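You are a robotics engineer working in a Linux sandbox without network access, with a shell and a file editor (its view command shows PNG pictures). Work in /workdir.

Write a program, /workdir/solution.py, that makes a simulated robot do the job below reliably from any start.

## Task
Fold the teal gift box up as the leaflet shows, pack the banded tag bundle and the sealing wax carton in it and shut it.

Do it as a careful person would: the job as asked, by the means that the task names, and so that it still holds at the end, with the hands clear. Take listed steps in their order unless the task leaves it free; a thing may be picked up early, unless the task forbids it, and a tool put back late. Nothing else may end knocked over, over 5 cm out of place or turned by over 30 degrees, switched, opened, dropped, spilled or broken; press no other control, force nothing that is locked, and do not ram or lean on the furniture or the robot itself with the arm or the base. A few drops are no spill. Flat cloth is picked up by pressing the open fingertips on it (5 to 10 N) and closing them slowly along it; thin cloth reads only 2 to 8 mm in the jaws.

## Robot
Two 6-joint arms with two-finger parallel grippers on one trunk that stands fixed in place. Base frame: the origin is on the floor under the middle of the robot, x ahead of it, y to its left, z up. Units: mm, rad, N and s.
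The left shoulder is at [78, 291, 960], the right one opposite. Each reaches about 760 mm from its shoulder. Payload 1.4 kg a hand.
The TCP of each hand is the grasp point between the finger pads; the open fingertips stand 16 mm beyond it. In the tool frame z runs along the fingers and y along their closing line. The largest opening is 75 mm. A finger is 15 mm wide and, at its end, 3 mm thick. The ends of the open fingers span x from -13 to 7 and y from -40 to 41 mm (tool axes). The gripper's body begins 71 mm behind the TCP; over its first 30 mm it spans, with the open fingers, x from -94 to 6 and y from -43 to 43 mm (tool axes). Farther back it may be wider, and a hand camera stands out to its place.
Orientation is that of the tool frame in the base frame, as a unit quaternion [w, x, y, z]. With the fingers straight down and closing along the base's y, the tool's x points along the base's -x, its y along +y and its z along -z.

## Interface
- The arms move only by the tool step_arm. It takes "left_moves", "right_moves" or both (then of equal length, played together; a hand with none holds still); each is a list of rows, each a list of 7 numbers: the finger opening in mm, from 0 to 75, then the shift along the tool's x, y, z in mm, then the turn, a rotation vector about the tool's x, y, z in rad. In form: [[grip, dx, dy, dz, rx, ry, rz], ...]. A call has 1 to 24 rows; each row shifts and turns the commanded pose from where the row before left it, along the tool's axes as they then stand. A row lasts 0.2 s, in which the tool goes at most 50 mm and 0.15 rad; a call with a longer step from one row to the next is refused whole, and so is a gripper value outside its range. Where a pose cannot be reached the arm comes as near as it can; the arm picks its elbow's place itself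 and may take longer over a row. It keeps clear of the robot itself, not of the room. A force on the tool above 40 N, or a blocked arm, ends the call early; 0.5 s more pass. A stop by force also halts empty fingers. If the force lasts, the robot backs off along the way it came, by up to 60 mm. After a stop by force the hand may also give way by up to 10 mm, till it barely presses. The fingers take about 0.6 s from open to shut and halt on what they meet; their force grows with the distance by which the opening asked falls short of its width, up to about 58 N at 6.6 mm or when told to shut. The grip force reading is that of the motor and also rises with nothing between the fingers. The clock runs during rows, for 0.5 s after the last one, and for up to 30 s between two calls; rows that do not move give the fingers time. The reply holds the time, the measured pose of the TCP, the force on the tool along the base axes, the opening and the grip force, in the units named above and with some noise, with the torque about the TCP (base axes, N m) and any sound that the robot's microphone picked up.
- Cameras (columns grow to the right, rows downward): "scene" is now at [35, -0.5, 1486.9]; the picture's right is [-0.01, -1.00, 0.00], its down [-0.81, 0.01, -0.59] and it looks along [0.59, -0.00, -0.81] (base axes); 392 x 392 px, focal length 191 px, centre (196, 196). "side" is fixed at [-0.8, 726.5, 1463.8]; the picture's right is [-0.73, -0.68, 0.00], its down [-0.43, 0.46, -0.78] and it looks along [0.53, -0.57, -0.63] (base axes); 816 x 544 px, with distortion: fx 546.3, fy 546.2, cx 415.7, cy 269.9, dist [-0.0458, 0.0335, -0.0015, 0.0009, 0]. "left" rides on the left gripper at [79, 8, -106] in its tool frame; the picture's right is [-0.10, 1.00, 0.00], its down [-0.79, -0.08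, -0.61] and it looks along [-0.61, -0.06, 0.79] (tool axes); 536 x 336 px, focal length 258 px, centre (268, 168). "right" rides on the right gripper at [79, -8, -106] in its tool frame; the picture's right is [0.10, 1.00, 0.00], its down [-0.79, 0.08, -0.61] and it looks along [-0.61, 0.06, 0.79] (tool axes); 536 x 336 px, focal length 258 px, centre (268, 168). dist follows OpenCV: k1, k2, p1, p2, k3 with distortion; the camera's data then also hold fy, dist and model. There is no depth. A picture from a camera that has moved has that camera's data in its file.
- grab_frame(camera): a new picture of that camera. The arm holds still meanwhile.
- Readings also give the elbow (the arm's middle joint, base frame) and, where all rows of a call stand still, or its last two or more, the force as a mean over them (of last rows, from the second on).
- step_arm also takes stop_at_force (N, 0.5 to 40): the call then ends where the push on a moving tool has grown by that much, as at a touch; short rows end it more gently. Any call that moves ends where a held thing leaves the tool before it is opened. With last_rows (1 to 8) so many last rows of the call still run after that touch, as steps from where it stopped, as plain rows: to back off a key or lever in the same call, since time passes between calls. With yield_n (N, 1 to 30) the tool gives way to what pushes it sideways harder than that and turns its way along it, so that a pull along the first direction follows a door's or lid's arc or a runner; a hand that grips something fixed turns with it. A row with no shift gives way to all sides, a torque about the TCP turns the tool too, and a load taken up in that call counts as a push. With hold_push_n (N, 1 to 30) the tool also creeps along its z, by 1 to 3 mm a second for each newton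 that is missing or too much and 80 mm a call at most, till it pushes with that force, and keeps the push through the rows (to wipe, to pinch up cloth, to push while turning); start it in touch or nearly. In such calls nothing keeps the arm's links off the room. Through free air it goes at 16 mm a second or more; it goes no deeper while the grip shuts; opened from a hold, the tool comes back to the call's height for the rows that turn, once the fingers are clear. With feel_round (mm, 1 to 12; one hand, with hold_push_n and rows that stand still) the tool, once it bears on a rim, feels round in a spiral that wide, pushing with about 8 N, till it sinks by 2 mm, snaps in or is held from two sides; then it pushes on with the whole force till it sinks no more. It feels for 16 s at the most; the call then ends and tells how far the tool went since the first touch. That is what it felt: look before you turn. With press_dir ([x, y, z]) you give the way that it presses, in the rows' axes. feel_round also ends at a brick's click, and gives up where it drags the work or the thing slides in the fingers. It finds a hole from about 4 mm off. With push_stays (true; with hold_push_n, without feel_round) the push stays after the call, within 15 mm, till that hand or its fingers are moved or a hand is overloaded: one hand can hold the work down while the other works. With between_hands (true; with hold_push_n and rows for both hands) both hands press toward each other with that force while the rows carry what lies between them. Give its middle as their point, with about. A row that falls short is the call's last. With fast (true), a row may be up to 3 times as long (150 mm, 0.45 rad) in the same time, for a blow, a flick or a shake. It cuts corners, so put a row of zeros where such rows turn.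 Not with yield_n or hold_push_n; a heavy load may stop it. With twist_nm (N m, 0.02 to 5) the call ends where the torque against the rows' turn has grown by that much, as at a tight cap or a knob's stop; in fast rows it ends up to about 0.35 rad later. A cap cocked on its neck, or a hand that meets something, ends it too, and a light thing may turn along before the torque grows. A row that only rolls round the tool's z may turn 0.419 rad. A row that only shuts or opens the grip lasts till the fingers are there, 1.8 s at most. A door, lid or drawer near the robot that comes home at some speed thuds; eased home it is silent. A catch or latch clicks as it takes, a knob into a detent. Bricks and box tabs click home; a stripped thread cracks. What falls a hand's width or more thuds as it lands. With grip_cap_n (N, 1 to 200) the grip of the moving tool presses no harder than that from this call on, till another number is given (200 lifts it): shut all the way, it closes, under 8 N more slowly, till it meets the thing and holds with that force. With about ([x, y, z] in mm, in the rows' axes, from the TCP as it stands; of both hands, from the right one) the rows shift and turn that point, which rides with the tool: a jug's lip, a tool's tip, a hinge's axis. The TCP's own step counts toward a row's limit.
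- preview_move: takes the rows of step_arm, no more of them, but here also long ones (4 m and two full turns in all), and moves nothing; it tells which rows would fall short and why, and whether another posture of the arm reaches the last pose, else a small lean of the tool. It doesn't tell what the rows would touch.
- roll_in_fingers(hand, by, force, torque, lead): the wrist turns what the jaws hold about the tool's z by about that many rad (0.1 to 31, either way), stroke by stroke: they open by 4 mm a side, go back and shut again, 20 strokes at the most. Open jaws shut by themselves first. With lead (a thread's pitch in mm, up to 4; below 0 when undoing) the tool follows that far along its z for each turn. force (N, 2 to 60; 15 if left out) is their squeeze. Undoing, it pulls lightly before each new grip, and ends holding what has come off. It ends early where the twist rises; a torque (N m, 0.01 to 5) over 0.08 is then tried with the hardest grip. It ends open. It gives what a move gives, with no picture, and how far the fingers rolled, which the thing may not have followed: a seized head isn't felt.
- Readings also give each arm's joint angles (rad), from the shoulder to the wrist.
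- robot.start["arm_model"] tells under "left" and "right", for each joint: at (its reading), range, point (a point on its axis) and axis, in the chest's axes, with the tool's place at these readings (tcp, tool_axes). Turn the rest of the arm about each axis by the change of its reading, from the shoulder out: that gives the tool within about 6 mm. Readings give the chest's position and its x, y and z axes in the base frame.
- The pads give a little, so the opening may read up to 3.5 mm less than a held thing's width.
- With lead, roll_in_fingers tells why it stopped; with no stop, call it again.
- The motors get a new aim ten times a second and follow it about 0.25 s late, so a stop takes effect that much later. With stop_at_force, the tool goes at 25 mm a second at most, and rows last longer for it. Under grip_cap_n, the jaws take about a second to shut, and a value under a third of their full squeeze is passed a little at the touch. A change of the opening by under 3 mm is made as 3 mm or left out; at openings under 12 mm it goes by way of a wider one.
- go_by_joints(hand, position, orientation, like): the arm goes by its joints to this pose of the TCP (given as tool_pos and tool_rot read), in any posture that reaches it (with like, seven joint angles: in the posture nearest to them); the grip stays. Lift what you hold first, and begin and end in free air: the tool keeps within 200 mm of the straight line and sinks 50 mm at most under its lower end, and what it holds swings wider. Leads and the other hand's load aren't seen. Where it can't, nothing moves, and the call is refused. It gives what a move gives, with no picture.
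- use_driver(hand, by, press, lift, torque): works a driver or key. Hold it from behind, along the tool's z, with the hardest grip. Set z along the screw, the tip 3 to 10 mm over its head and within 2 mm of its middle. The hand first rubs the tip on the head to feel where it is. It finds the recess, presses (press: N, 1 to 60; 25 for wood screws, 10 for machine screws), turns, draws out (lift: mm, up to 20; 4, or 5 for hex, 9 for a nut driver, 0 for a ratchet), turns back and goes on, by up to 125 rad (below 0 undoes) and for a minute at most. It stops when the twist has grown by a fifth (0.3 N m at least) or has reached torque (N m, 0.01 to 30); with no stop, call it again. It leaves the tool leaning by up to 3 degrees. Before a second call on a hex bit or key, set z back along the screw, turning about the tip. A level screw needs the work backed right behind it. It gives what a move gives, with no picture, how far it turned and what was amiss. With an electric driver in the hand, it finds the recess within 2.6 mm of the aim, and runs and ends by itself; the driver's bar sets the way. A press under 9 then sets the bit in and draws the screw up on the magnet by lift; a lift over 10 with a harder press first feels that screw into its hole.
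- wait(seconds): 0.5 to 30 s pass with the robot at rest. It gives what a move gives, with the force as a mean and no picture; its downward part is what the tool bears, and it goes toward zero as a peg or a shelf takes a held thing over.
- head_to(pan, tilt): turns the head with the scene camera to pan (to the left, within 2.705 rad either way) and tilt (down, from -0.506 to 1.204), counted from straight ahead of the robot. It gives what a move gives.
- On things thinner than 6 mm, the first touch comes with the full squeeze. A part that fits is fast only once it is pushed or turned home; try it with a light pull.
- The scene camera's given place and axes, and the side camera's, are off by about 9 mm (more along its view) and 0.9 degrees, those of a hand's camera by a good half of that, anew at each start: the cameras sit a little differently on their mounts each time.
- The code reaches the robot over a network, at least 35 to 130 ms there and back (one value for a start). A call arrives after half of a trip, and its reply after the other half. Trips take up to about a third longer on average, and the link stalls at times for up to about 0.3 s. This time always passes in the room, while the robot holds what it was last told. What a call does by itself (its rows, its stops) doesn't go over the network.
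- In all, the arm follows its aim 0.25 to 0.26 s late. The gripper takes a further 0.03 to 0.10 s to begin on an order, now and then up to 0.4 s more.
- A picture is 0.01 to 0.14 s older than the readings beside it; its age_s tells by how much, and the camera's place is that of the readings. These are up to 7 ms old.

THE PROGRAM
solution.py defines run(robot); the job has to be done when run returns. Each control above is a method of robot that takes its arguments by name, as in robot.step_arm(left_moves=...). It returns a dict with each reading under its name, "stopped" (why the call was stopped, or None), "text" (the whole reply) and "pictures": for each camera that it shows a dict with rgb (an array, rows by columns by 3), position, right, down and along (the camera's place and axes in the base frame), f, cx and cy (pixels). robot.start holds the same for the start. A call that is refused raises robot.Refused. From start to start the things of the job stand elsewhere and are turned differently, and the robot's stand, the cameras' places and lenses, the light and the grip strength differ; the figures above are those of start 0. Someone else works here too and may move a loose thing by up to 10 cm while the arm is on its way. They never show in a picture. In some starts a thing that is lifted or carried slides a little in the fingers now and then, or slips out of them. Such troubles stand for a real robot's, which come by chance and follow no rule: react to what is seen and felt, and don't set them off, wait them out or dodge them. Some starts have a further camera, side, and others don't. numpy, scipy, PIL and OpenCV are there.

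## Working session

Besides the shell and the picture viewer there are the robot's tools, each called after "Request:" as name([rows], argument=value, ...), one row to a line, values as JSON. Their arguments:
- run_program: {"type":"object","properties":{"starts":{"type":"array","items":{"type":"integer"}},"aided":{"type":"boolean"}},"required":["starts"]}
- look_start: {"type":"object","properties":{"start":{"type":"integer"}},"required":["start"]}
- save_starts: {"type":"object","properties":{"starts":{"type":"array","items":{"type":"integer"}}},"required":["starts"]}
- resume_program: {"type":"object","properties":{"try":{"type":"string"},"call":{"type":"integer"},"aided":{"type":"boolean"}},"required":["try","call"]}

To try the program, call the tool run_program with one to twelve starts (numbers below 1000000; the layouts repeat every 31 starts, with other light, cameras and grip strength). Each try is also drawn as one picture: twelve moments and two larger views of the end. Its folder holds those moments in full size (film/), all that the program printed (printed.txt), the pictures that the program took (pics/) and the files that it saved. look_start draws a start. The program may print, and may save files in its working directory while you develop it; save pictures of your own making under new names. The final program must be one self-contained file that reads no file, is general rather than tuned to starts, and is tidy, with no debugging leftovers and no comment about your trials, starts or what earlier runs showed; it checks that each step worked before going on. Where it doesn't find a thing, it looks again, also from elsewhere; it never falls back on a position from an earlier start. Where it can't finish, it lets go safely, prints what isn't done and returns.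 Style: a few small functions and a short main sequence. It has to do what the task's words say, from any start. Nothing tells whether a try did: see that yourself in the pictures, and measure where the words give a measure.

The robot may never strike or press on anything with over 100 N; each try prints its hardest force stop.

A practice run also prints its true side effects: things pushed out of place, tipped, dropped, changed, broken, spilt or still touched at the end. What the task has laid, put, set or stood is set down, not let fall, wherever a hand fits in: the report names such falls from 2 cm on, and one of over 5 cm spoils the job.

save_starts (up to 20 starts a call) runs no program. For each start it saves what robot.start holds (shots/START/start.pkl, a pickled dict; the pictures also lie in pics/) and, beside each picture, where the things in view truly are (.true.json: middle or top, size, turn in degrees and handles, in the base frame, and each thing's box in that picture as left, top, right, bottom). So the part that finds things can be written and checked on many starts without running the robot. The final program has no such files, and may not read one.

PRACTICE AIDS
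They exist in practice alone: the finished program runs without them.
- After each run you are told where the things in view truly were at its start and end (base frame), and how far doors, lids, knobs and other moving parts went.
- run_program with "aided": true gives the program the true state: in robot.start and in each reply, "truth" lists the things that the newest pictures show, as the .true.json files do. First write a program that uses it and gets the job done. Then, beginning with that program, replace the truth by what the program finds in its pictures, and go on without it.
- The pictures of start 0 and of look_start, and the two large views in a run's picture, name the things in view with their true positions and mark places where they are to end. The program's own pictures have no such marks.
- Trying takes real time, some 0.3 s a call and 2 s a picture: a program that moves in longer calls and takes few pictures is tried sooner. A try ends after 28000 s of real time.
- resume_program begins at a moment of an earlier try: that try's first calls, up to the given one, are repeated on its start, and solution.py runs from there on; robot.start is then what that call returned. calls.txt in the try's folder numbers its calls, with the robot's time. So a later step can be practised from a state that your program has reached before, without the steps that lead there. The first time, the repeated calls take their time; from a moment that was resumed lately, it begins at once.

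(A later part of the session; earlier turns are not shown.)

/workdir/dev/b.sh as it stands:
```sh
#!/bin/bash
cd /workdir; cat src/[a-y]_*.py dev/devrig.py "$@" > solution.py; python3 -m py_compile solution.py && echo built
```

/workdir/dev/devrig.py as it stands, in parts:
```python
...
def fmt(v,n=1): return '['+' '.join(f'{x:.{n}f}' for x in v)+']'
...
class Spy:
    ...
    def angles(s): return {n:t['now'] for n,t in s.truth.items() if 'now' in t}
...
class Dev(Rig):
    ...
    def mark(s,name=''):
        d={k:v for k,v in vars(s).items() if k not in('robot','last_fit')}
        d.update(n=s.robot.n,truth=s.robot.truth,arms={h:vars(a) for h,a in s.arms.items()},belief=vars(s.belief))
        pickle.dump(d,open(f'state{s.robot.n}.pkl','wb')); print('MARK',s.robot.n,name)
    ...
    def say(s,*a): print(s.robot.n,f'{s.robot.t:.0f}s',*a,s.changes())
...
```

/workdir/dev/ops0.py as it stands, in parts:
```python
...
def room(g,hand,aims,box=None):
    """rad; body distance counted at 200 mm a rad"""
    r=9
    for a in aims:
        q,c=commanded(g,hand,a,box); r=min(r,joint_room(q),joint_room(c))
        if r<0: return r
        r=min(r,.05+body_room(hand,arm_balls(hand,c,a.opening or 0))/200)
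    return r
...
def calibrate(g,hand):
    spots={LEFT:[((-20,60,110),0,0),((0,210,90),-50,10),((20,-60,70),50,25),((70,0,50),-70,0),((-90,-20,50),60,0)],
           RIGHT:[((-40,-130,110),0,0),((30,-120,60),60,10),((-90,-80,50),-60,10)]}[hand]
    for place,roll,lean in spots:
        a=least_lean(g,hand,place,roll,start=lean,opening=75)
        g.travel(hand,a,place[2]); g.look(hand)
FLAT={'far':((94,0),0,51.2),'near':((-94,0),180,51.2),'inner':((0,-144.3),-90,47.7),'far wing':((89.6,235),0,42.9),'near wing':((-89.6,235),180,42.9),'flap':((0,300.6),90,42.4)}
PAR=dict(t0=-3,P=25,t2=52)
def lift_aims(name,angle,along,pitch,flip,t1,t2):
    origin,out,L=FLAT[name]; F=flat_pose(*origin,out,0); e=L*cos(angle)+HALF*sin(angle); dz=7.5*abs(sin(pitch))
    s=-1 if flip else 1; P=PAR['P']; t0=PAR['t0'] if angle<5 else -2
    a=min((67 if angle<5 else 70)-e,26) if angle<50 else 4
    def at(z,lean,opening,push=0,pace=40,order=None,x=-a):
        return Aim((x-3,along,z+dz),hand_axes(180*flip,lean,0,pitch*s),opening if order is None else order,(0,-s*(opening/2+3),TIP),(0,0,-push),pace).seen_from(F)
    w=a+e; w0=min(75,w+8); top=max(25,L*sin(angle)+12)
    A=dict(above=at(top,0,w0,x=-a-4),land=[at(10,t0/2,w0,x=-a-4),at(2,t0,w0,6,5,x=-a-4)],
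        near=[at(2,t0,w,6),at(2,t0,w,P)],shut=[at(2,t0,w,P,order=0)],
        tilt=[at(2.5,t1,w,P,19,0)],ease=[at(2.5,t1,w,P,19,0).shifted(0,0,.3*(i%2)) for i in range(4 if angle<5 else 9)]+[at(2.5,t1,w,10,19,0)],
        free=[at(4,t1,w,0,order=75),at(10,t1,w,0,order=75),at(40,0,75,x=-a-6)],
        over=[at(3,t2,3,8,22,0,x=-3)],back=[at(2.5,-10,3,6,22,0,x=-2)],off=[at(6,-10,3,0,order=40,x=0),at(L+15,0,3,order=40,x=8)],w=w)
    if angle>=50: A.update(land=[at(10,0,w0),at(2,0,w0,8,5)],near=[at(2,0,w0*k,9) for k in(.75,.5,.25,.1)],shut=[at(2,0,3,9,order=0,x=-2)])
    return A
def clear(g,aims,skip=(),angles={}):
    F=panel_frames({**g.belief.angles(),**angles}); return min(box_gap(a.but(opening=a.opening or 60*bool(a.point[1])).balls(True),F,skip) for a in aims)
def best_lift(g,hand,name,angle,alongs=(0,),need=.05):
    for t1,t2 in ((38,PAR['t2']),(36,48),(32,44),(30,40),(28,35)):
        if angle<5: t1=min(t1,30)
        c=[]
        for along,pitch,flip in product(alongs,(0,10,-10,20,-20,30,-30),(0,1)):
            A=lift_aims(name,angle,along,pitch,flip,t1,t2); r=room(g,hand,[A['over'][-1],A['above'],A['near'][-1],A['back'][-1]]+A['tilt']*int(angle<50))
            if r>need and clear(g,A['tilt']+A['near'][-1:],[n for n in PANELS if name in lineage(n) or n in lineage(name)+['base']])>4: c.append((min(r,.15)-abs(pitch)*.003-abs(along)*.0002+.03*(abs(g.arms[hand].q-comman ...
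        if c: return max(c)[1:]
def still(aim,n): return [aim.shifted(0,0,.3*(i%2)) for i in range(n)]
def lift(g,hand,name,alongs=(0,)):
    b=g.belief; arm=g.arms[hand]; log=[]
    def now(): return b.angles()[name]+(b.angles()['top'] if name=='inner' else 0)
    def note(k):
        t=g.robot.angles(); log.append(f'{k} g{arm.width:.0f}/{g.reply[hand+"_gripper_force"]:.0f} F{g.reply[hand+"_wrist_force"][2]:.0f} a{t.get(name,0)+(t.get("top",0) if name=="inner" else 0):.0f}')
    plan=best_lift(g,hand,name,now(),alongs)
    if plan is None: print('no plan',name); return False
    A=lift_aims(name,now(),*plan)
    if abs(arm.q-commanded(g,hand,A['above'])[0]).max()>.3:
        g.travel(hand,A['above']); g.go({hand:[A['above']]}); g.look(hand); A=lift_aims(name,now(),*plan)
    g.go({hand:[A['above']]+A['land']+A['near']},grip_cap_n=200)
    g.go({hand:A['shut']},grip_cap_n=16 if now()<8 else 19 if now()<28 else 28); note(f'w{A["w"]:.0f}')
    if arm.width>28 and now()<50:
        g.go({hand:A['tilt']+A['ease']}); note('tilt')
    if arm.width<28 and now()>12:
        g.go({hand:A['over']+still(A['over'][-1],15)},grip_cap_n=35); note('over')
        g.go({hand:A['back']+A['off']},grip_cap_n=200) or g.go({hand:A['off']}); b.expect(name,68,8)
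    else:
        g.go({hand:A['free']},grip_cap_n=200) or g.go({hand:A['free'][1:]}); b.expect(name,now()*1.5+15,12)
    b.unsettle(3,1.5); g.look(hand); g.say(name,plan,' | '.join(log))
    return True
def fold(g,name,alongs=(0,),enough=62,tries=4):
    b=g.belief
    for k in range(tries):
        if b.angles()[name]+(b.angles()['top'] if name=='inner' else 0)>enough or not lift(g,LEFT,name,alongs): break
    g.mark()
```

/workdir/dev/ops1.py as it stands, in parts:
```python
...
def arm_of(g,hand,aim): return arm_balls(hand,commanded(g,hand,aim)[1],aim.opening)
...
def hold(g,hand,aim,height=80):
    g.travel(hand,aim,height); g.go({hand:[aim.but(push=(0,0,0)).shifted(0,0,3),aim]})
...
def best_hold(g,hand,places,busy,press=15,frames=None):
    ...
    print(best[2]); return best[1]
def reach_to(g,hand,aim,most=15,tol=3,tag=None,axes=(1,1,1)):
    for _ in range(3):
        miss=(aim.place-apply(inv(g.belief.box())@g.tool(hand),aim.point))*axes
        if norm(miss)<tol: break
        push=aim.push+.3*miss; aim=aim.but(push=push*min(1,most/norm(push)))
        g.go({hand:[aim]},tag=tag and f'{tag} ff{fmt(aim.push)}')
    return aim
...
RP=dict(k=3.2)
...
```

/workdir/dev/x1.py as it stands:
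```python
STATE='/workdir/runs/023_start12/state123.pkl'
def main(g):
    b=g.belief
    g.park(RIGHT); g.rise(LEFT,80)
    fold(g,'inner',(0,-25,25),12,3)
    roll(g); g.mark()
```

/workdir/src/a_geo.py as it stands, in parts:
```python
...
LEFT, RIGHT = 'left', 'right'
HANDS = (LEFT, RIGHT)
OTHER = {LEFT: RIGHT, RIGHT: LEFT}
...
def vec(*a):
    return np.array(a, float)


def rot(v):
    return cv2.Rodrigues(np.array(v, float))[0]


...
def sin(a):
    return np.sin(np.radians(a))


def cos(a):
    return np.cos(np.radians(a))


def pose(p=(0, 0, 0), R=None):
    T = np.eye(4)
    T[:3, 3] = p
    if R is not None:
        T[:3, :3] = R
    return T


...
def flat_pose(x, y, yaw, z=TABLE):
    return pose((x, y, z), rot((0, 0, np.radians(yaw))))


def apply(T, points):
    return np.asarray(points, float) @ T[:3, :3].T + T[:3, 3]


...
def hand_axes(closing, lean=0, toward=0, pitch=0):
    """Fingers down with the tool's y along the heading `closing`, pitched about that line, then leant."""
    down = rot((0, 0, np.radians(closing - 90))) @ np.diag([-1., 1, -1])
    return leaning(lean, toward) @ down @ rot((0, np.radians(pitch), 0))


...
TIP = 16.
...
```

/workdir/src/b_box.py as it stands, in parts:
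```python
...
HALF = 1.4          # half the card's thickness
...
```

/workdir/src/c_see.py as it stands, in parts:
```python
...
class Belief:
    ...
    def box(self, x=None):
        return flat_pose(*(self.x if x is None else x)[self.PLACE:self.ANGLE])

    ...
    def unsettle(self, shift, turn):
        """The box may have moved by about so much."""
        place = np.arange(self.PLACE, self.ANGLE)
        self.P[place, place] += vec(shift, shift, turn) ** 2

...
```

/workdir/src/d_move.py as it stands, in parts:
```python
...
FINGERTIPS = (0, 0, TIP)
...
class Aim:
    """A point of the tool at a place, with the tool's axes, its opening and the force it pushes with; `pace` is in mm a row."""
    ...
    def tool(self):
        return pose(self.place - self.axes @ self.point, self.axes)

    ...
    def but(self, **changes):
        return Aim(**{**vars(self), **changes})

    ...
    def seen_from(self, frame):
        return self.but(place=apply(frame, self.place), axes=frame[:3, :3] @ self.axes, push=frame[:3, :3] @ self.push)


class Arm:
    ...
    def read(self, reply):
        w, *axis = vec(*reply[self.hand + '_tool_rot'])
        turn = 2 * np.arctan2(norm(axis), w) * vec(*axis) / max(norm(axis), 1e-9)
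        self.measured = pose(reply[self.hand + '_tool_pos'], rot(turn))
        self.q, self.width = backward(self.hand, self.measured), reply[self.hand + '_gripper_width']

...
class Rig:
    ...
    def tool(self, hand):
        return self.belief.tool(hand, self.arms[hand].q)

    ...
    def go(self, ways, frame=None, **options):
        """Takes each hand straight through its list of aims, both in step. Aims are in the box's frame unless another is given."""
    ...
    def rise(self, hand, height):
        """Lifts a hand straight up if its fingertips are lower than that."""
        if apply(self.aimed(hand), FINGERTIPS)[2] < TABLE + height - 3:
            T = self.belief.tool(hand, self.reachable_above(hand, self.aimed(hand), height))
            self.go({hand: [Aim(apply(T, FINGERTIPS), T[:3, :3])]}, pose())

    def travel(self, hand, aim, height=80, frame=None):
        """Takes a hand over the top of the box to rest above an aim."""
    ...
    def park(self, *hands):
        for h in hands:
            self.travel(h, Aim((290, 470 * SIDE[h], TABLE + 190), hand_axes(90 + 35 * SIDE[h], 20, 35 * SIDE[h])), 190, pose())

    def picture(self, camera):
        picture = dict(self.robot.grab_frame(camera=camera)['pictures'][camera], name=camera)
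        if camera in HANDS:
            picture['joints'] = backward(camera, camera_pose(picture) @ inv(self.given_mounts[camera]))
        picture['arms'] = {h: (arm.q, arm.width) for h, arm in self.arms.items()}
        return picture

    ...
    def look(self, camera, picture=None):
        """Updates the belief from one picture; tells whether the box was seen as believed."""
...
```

View /workdir/v/out.png

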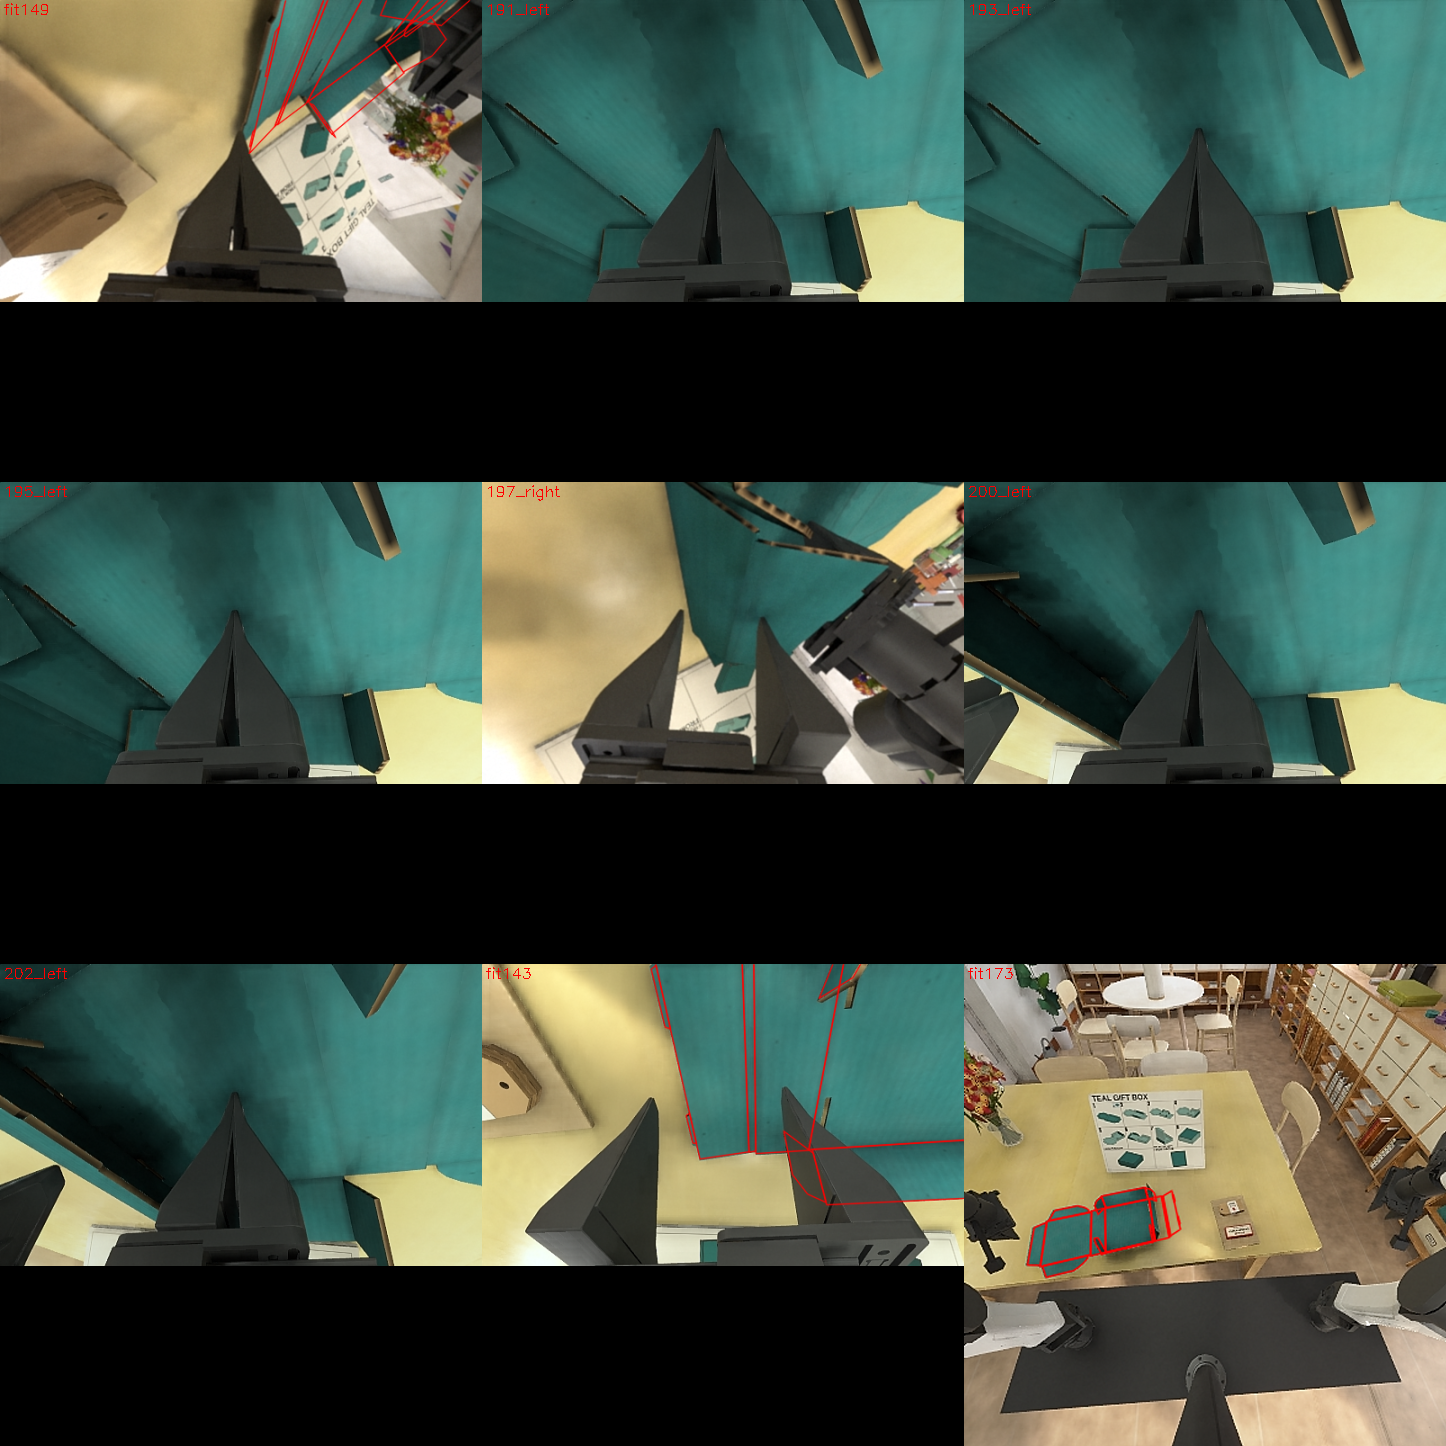

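```bash
cd /workdir
python3 - <<'E'
s=open('dev/ops0.py').read()
s=s.replace("'inner':((0,-144.3),-90,47.7)","'inner':((0,-137.6),-90,54.4)")
s=s.replace("tilt=[at(2.5,t1,w,P,19,0)]","tilt=[at(2.5,t1,w,P,28 if angle<3 else 20,0)]")
s=s.replace("for t1,t2 in ((38,PAR['t2']),","for t1,t2 in ((46,PAR['t2']),(38,PAR['t2']),")
s=s.replace("if angle<5: t1=min(t1,30)","if angle<3: t1=min(t1,34)")
s=s.replace("for i in range(4 if angle<5 else 9)]","for i in range(2 if angle<3 else 8)]")
s=s.replace("    if angle>=50: A.update(","""    if name=='inner':
        A['back']=[at(3+51*sin(f),t2,3,2,12,0,x=-3-51*(1-cos(f))) for f in(20,40,55)]; A['back']+=still(A['back'][-1],8)
        A['back']+=[at(3+51*sin(27),12,3,0,22,0,x=-3-51*(1-cos(27)))]; A['off']=[at(28,12,3,0,order=40,x=-9),at(95,5,3,order=40,x=-20)]
    if angle>=50: A.update(""")
s=s.replace("def lift(g,hand","def still_(): pass\ndef lift(g,hand").replace("def still_(): pass\n","")
s+='''
def follow(g,hand,before,turning=True):
    b=g.belief; D=g.tool(hand)@inv(before)
    if not turning: D=pose(apply(g.tool(hand),FINGERTIPS)-apply(before,FINGERTIPS))
    turn=np.degrees(np.arctan2(D[1,0]-D[0,1],D[0,0]+D[1,1])); a,c=apply(before,FINGERTIPS),apply(g.tool(hand),FINGERTIPS)
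    b.x[48:50]=(c+rot((0,0,np.radians(turn)))@(b.box()[:3,3]-a))[:2]; b.x[50]+=turn
def carry_aims(name,angle,along,pitch,flip):
    origin,out,L=FLAT[name]; F=flat_pose(*origin,out,0); s=-1 if flip else 1; t=(angle-90)/2; dz=7.5*abs(sin(pitch))
    at=lambda z,w,pace=30: Aim((z*cos(angle),along,z+dz),hand_axes(180*flip,t,0,pitch*s),w,pace=pace).seen_from(F)
    return at(65,45),at(18,45,20),at(18,0)
def carry(g,goal,hand=LEFT):
    b=g.belief; c=[]; start=b.x[48:51].copy(); ang=b.angles()
    for name,along,pitch,flip in product(('near','far'),(0,-35,35),range(-30,31,10),(0,1)):
        if ang[name]<55: continue
        A=carry_aims(name,ang[name],along,pitch,flip); r=min(room(g,hand,A[:2]),room(g,hand,A[:2],flat_pose(*goal)))
        if r>.03 and clear(g,A[:2],(name,))>2: c.append((min(r,.2)-abs(pitch)*.003-abs(along)*.0005,name,along,pitch,flip))
    name,*plan=max(c)[1:]; above,open_,shut=carry_aims(name,ang[name],*plan)
    g.travel(hand,above); g.go({hand:[above,open_]}); g.go({hand:[shut]},grip_cap_n=35); before=g.tool(hand); w=g.arms[hand].width
    frames=[flat_pose(*(start+t*(vec(*goal)-start))) for t in(.25,.5,.75,1)]
    g.go({hand:[shut.seen_from(F).but(pace=18) for F in frames]},pose()); follow(g,hand,before); pred=b.x[48:51].copy()
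    g.go({hand:[open_]*2+[above]},grip_cap_n=200); b.unsettle(4,2); g.look(hand); g.say('carry',name,plan,f'g{w:.0f}',fmt(pred,0))
'''
open('dev/ops0.py','w').write(s)
s=open('dev/ops1.py').read()
s=s[:s.index('def reach_to(')]
s+='''RP=dict(k=3.2,r=36)
def roll_aims(f0,along,pitch,flip):
    F=flat_pose(along,0,90,0); s=-1 if flip else 1; dz=7.5*abs(sin(pitch)); r=RP['r']
    def at(v,z,lean,w,push=(0,0),pace=12,order=None):
        return Aim((v,0,z),hand_axes(180*flip,lean,0,pitch*s),w if order is None else order,(0,-s*w/2,TIP),(push[0],0,push[1]),pace).seen_from(F)
    def arc(a,off=0):
        f=RP['k']*min(a,2.2*max(a-f0,0))/r; d=HALF+off+dz*.5
        return at(-86.6-r*cos(a)-d*sin(a),HALF+r*sin(a)-d*cos(a),min(48,max(25,105-a)),75,(f*sin(a),f*cos(a)))
    f=RP['k']*90/r
    return dict(above=at(-165,60,48,75,pace=40),land=[at(-160,9+dz,48,75,pace=25),arc(f0,3)],
        up=[arc(a) for a in np.linspace(f0,88,5)[1:]],
        over=[at(-88,r,42,75,(f,0),25),at(-88,r,42,44,(f,0))],
        level=[at(-88,r-4,18,42,(f*.8,-4),20)],down=[at(-88,20,10,40,(f*.6,-10),6),at(-88,6+dz,2,37,(f*.4,-13),6)],
        shut=[at(-88,5+dz,0,w,(f*.2,-7)) for w in(30,23,16,10)]+[at(-88,5+dz,0,9,(0,-5),order=0)],
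        off=[at(-103,10+dz,0,40),at(-103,75,0,40,pace=30)])
def roll(g,hand=RIGHT,stop=None):
    b=g.belief; other=OTHER[hand]; c=[]; f0=b.angles()['front']
    for along,pitch,flip in product((0,-12,12),range(-40,41,10),(0,1)):
        A=roll_aims(f0,along,pitch,flip); r=room(g,hand,[A['above']]+[A[k][-1] for k in('land','up','over','down','shut','off')])
        if r>.05:
            cl=clear(g,[A['down'][-1]],('base','front','top','inner'),{'near front ear':90,'far front ear':90,'near':85,'far':85})
            c.append((min(r,.15)-abs(pitch)*.003+min(cl,8)*.01,along,pitch,flip,round(r,2),round(cl)))
    print('roll',max(c)[1:]); plan=max(c)[1:4]; A=roll_aims(f0,*plan)
    busy=np.vstack([arm_of(g,hand,A[k][-1]) for k in('up','level','down','shut')])
    h=best_hold(g,other,[(u,v) for u in(-30,0,30) for v in(20,40,60)],busy,22)
    hold(g,other,h); g.travel(hand,A['above']); g.go({hand:[A['above']]}); b.unsettle(2,1); g.look(hand); g.picture('scene')
    A=roll_aims(b.angles()['front'],*plan); g.go({hand:A['land']},tag='land'); g.mark()
    def both(aims,tag):
        before=g.tool(other); g.go({hand:aims,other:[h.but(push=h.push-a.push*(1,1,0)*.8) for a in aims]},tag=tag); follow(g,other,before,False)
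    both(A['up'],'up'); aim=A['up'][-1]; more=0
    for _ in range(4):
        short=(aim.place-apply(inv(b.box())@g.tool(hand),aim.point))[1]
        if short<2 or more>5: break
        more+=min(.25*short,2.5); both([aim.but(push=aim.push+(0,more,0))],f'more{more:.1f}')
    g.picture(hand)
    for k,share in(('over',1),('level',.8),('down',.5),('shut',0)): both([a.but(push=a.push+(0,more*share,0)) for a in A[k]],k); g.picture(hand)
    g.go({hand:A['off']},tag='off'); g.rise(other,80); g.park(*HANDS); g.look('scene'); g.say()
'''
open('dev/ops1.py','w').write(s)
open('dev/x1.py','w').write('''STATE='/workdir/runs/023_start12/state123.pkl'
def main(g):
    b=g.belief
    g.park(LEFT); calibrate(g,RIGHT); g.park(RIGHT)
    fold(g,'inner',(0,-25,25),55,6)
    carry(g,(420,150,5)); g.mark()
    roll(g); g.mark()
''')
E
dev/b.sh dev/ops0.py dev/ops1.py dev/x1.py; time python3 dev/fake.py 12 | cut -c1-150
```

```text
built
135 25s inner (0, 0, 1, 34, 52) w67 g0/0 F0 a-0 
141 40s inner (0, 0, 1, 46, 52) w70 g0/0 F0 a-0 | over g0/0 F0 a-0 
MARK 141 
146 47s carry near [0, 0, 1] g0 [422 147 5] 
MARK 146 
roll (12, -20, 0, np.float64(0.21), 13)
hold (-30, 60) (60, 15, -50) r0.50 c13 G62
153 57s land r e[1 0 -3] g75 
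MARK 153 
154 60s up r e[-0 53 25] g75 l e[-38 9 -38] g0 
156 62s over r e[-9 34 19] g44 l e[-32 10 -39] g0 
158 63s level r e[-13 32 -5] g42 l e[-38 20 -45] g0 
160 66s down r e[-40 2 -46] g37 l e[-42 34 -50] g0 
162 68s shut r e[-15 -11 -16] g0 l e[-45 47 -52] g0 
164 69s off r e[1 -0 7] g40 
168 77s 
MARK 168 
real 3
real	0m3.614s
user	0m3.559s
sys	0m0.092s
```

```bash
cd /workdir; wc -l src/*.py dev/*.py
```

```text
   174 src/a_geo.py
    87 src/b_box.py
   204 src/c_see.py
   244 src/d_move.py
    15 dev/an3.py
    21 dev/an3b.py
    26 dev/an3c.py
    16 dev/an4.py
    36 dev/avg.py
    17 dev/body.py
    27 dev/body2.py
    14 dev/body3.py
    12 dev/body4.py
    52 dev/devlib.py
    85 dev/devrig.py
    16 dev/e1.py
    15 dev/e10.py
    15 dev/e11.py
    25 dev/e2.py
    21 dev/e3.py
    25 dev/e4.py
    24 dev/e5.py
    25 dev/e6.py
    29 dev/e7.py
    37 dev/e8.py
    24 dev/e9.py
    17 dev/edge.py
    35 dev/fake.py
    50 dev/fing.py
    63 dev/fit.py
    42 dev/kin.py
    18 dev/lay.py
    51 dev/model.py
    24 dev/mount.py
     3 dev/o.py
     4 dev/off.py
   113 dev/ops0.py
   117 dev/ops1.py
    19 dev/reach1.py
    13 dev/sheet.py
     9 dev/t1.py
    78 dev/vrig.py
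     7 dev/x1.py
    27 dev/x2.py
    15 dev/x3.py
  1991 total
```

```bash
cd /workdir; cat src/a_geo.py src/b_box.py
```

```text
"""Fold the teal mailer box, pack the tag bundle and the wax carton in it, and shut it.

Lengths are in mm, angles in degrees unless they are joint angles or rotation vectors.
The box's frame lies on the table under the middle of its base: u (x) runs from the near
side to the far side, v (y) from the front wall to the lid, z up.
"""
from functools import lru_cache
from itertools import product

import cv2
import numpy as np
from numpy.linalg import inv, norm
from scipy.ndimage import map_coordinates
from scipy.spatial.distance import cdist

LEFT, RIGHT = 'left', 'right'
HANDS = (LEFT, RIGHT)
OTHER = {LEFT: RIGHT, RIGHT: LEFT}
TABLE = 750.


class Trouble(Exception):
    """A step that could not be done."""


# ---------------------------------------------------------------- geometry

def vec(*a):
    return np.array(a, float)


def rot(v):
    return cv2.Rodrigues(np.array(v, float))[0]


def rotvec(R):
    return cv2.Rodrigues(np.ascontiguousarray(R))[0].ravel()


def sin(a):
    return np.sin(np.radians(a))


def cos(a):
    return np.cos(np.radians(a))


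def pose(p=(0, 0, 0), R=None):
    T = np.eye(4)
    T[:3, 3] = p
    if R is not None:
        T[:3, :3] = R
    return T


def nudge(six):
    return pose(six[:3], rot(six[3:]))


def flat_pose(x, y, yaw, z=TABLE):
    return pose((x, y, z), rot((0, 0, np.radians(yaw))))


def apply(T, points):
    return np.asarray(points, float) @ T[:3, :3].T + T[:3, 3]


def leaning(lean, toward):
    """The turn that swings downward fingers by `lean` toward the heading `toward`."""
    return rot(np.radians(lean) * vec(sin(toward), -cos(toward), 0))


def hand_axes(closing, lean=0, toward=0, pitch=0):
    """Fingers down with the tool's y along the heading `closing`, pitched about that line, then leant."""
    down = rot((0, 0, np.radians(closing - 90))) @ np.diag([-1., 1, -1])
    return leaning(lean, toward) @ down @ rot((0, np.radians(pitch), 0))


# ---------------------------------------------------------------- the arms

TIP = 16.
LOW = vec(-2.583, -1.536, .035, -1.536, .035, -2.059)
HIGH = vec(3.019, 2.059, 3.054, 1.536, 3.107, 2.059)
SIDE = {LEFT: 1, RIGHT: -1}
SHOULDER = {h: vec(60, 300 * SIDE[h], 960) for h in HANDS}
LINKS = np.array([(20, 0, 0), (0, 0, 264), (-60, 0, 245), (0, 0, 73.9), (0, 0, 0), (44, 0, 166.4)])


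def chain(hand, q):
    """The place and axis of each joint, and the tool's pose."""
    axes = np.array([(0, 0, -SIDE[hand]), (0, 1, 0), (0, 1, 0), (0, 1, 0), (-SIDE[hand], 0, 0), (0, 0, -SIDE[hand])], float)
    p, R, places, lines = SHOULDER[hand], np.eye(3), [], []
    for angle, axis, link in zip(q - vec(0, 0, 0, 0, np.pi / 2, 0), axes, LINKS):
        places.append(p)
        lines.append(R @ axis)
        R = R @ rot(angle * axis)
        p = p + R @ link
    return np.array(places), np.array(lines), pose(p, R)


def forward(hand, q):
    return chain(hand, q)[2]


def backward(hand, T):
    """The joint angles for a pose of the tool."""
    w = apply(T, -LINKS[5]) - SHOULDER[hand]
    heading = np.arctan2(w[1], w[0])
    M = rot((0, 0, -heading)) @ T[:3, :3]
    pitch = np.arctan2(M[0, 2], M[2, 2]) % (2 * np.pi)
    x, z = np.hypot(w[0], w[1]) - 20 - 73.9 * np.sin(pitch), w[2] - 73.9 * np.cos(pitch)
    upper, fore = 264, np.hypot(60, 245)
    bend = np.arccos(np.clip((x * x + z * z - upper ** 2 - fore ** 2) / (2 * upper * fore), -1, 1))
    shoulder = np.arctan2(x, z) - np.arctan2(fore * np.sin(bend), upper + fore * np.cos(bend))
    elbow = bend + np.arctan2(60, 245)
    return vec(-SIDE[hand] * heading, shoulder, elbow, pitch - shoulder - elbow,
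               np.pi / 2 + SIDE[hand] * np.arcsin(np.clip(M[1, 2], -1, 1)), -SIDE[hand] * np.arctan2(M[1, 0], M[1, 1]))


def joint_room(q):
    """How far (rad) the joints are from their stops and the arm from being stretched out."""
    return min((q - LOW).min(), (HIGH - q).min(), (q[2] - .5) / 2)


def joint_torques(hand, q, point, force):
    """The torques (N m) with which a point of the tool pushes with that force."""
    places, lines, T = chain(hand, q)
    return np.cross(lines, apply(T, point) - places) @ force / 1000


def weight_torques(hand, q):
    """Roughly what the arm's weight asks of its three pitch joints (N m)."""
    places, lines, T = chain(hand, q)
    masses = [(1.2, (places[1] + places[2]) / 2), (1., (places[2] + places[3]) / 2), (.5, places[4]), (.7, apply(T, (-44, 0, -71)))]
    return vec(*[-sum(m * np.cross(lines[j], p - places[j])[2] for m, p in masses[j - 1:]) * .00981 for j in (1, 2, 3)])


@lru_cache(None)
def hand_balls(opening, coarse=False):
    """Balls (x, y, z, radius) in the tool's frame that fill the hand and its camera."""
    balls = [(x, y, -86, 17) for x in (-79, -56, -33, -10) for y in (-28, 0, 28)]
    balls += [(-44, 0, z, 33) for z in (-115, -140, -166)] + [(x, 0, -115, 9) for x in range(0, 80, 15)] + [(88, 0, -117, 22)]
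    slices = ((14, -7, 3), (8, -12, 4), (0, -18, 5), (-10, -25, 7), (-22, -33, 10), (-35, -42, 16), (-48, -52, 20), (-62, -60, 20))
    for z, rear, thick in slices[::2] if coarse else slices:
        r = thick / 2 + .5
        for x, side in product(np.linspace(rear + r, 7.5 - r, 2 if coarse else max(2, int((7 - rear) / max(thick, 6)) + 1)), (-1, 1)):
            balls.append((x, side * (opening + thick) / 2, z, r))
    return np.array(balls, float)


def moved(T, balls):
    return np.c_[apply(T, balls[:, :3]), balls[:, 3]]


def arm_balls(hand, q, opening, coarse=True):
    """Balls in the base frame that fill the whole arm: 7 for the upper arm, 9 for forearm and wrist, then the hand."""
    places, lines, T = chain(hand, q)
    along = (places[3] - places[2]) / norm(places[3] - places[2])
    elbow = places[2] + 36 * along + 50 * np.cross(along, lines[2])
    links = [(*(a + (b - a) * t), 37) for a, b in ((places[1], places[2]), (elbow, places[3])) for t in np.linspace(0, 1, 7)]
    motor = places[4] + 40 * np.cross(places[4] - places[3], lines[3]) / 73.9
    return np.vstack([links, (*places[3], 42), (*motor, 36), moved(T, hand_balls(round(opening), coarse))])


def gap(a, b):
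    return (cdist(a[:, :3], b[:, :3]) - a[:, None, 3] - b[None, :, 3]).min()


def body_room(hand, balls):
    """By how much an arm keeps more than the needed distance from the robot's platform and from itself."""
    x, y, z, r = balls[14:].T
    platform = norm(np.maximum([x - 156, abs(y) - 412, abs(z - 826) - 34], 0), axis=0) - r
    foot = np.array([(*SHOULDER[hand][:2], z, 45) for z in (880, 920, 960)])
    return min(platform.min() - 22, gap(balls[16:], np.vstack([balls[:7], foot])) - 20)


# ---------------------------------------------------------------- the blank

HALF = 1.4          # half the card's thickness
SET = .53           # the share of a fold that a crease keeps


def mirrored(outline):
    return [(-u, v) for u, v in outline][::-1]


def make_panels():
    """For each panel: its parent, a point of its crease, the crease's direction and its outline, all lying flat."""
    def both(half):
        return half + mirrored(half)
    panels = {'base': (None, None, None, both([(94, -86.6), (94, 86.6)])),
              'front': ('base', (0, -86.6), (-1, 0), both([(95, -137.6), (95, -86.6)])),
              'top': ('front', (0, -137.6), (-1, 0), both([(91.5, -144.3), (91.5, -137.6)])),
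              'inner': ('top', (0, -144.3), (-1, 0), both([(88, -192), (91, -144.3)])),
              'back': ('base', (0, 86.6), (1, 0), both([(94, 86.6), (94, 137.6)])),
              'lid': ('back', (0, 137.6), (1, 0), both([(89.6, 137.6), (89.6, 300.6)])),
              'flap': ('lid', (0, 300.6), (1, 0), both([(85, 300.6), (73, 343)]))}
    ear = [(98, 83.3), (143.3, 83.3), (143.3, 121), (133.5, 141.3), (98, 141.3)]
    wing = [(89.6, 144), (101, 148), (113, 159), (124, 175), (132.5, 192), (132.5, 277), (89.6, 294)]
    for side, s, put in (('far', 1, list), ('near', -1, mirrored)):
        panels[side] = ('base', (94 * s, 0), (0, -s), put([(94, -83.3), (145.2, -83.3), (145.2, 83.3), (94, 83.3)]))
        panels[side + ' front ear'] = (side, (0, -83.3), (-1, 0), put([(u, -v) for u, v in ear][::-1]))
        panels[side + ' back ear'] = (side, (0, 83.3), (1, 0), put(ear))
        panels[side + ' wing'] = ('lid', (89.6 * s, 0), (0, -s), put(wing))
        panels[side + ' tab'] = ('inner', (0, -192), (-1, 0), put([(35, -195), (66, -195), (67.5, -192), (33.5, -192)]))
    return panels


PANELS = make_panels()
CREASES = [name for name in PANELS if name != 'base' and 'tab' not in name]


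def panel_frames(angles):
    """For each panel the pose that takes its flat outline (at z = 0) to its place in the box's frame."""
    frames = {'base': pose((0, 0, HALF))}
    for name, (parent, point, axis, _) in PANELS.items():
        if parent:
            R, p = rot(np.radians(angles.get(name, 0)) * vec(*axis, 0)), vec(*point, 0)
            frames[name] = frames[parent] @ pose(p - R @ p, R)
    return frames


def lineage(name):
    return [] if name == 'base' else [name] + lineage(PANELS[name][0])


def rim_samples(outline, step=5):
    """Points (u, v) along an outline, each with the outline's direction there."""
    corners, samples = np.array(outline, float), []
    for a, b in zip(corners, np.roll(corners, -1, 0)):
        n = int(round(norm(b - a) / step))
        samples += [(*(a + (b - a) * (i + .5) / n), *((b - a) / norm(b - a))) for i in range(n)]
    return np.array(samples)


RIMS = {name: rim_samples(panel[3]) for name, panel in PANELS.items()}


def raised(points, z=0.):
    return np.c_[np.asarray(points, float)[:, :2], np.full(len(points), z)]


def edge_lines(outline):
    corners = np.array(outline, float)
    runs = np.roll(corners, -1, 0) - corners
    normals = np.c_[runs[:, 1], -runs[:, 0]] / norm(runs, axis=1)[:, None]
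    return normals.T, (corners * normals).sum(1)


EDGES = {name: edge_lines(panel[3]) for name, panel in PANELS.items()}


def panel_gap(balls, frames, name):
    """The distance between some balls and a panel, in the box's frame."""
    local, (normals, levels) = (balls[:, :3] - frames[name][:3, 3]) @ frames[name][:3, :3], EDGES[name]
    beside = np.maximum((local[:, :2] @ normals - levels).max(1), 0)
    return (np.hypot(beside, np.maximum(abs(local[:, 2]) - HALF, 0)) - balls[:, 3]).min()


def box_gap(balls, frames, skip=()):
    return min(panel_gap(balls, frames, name) for name in ('base', *CREASES) if name not in skip)
```

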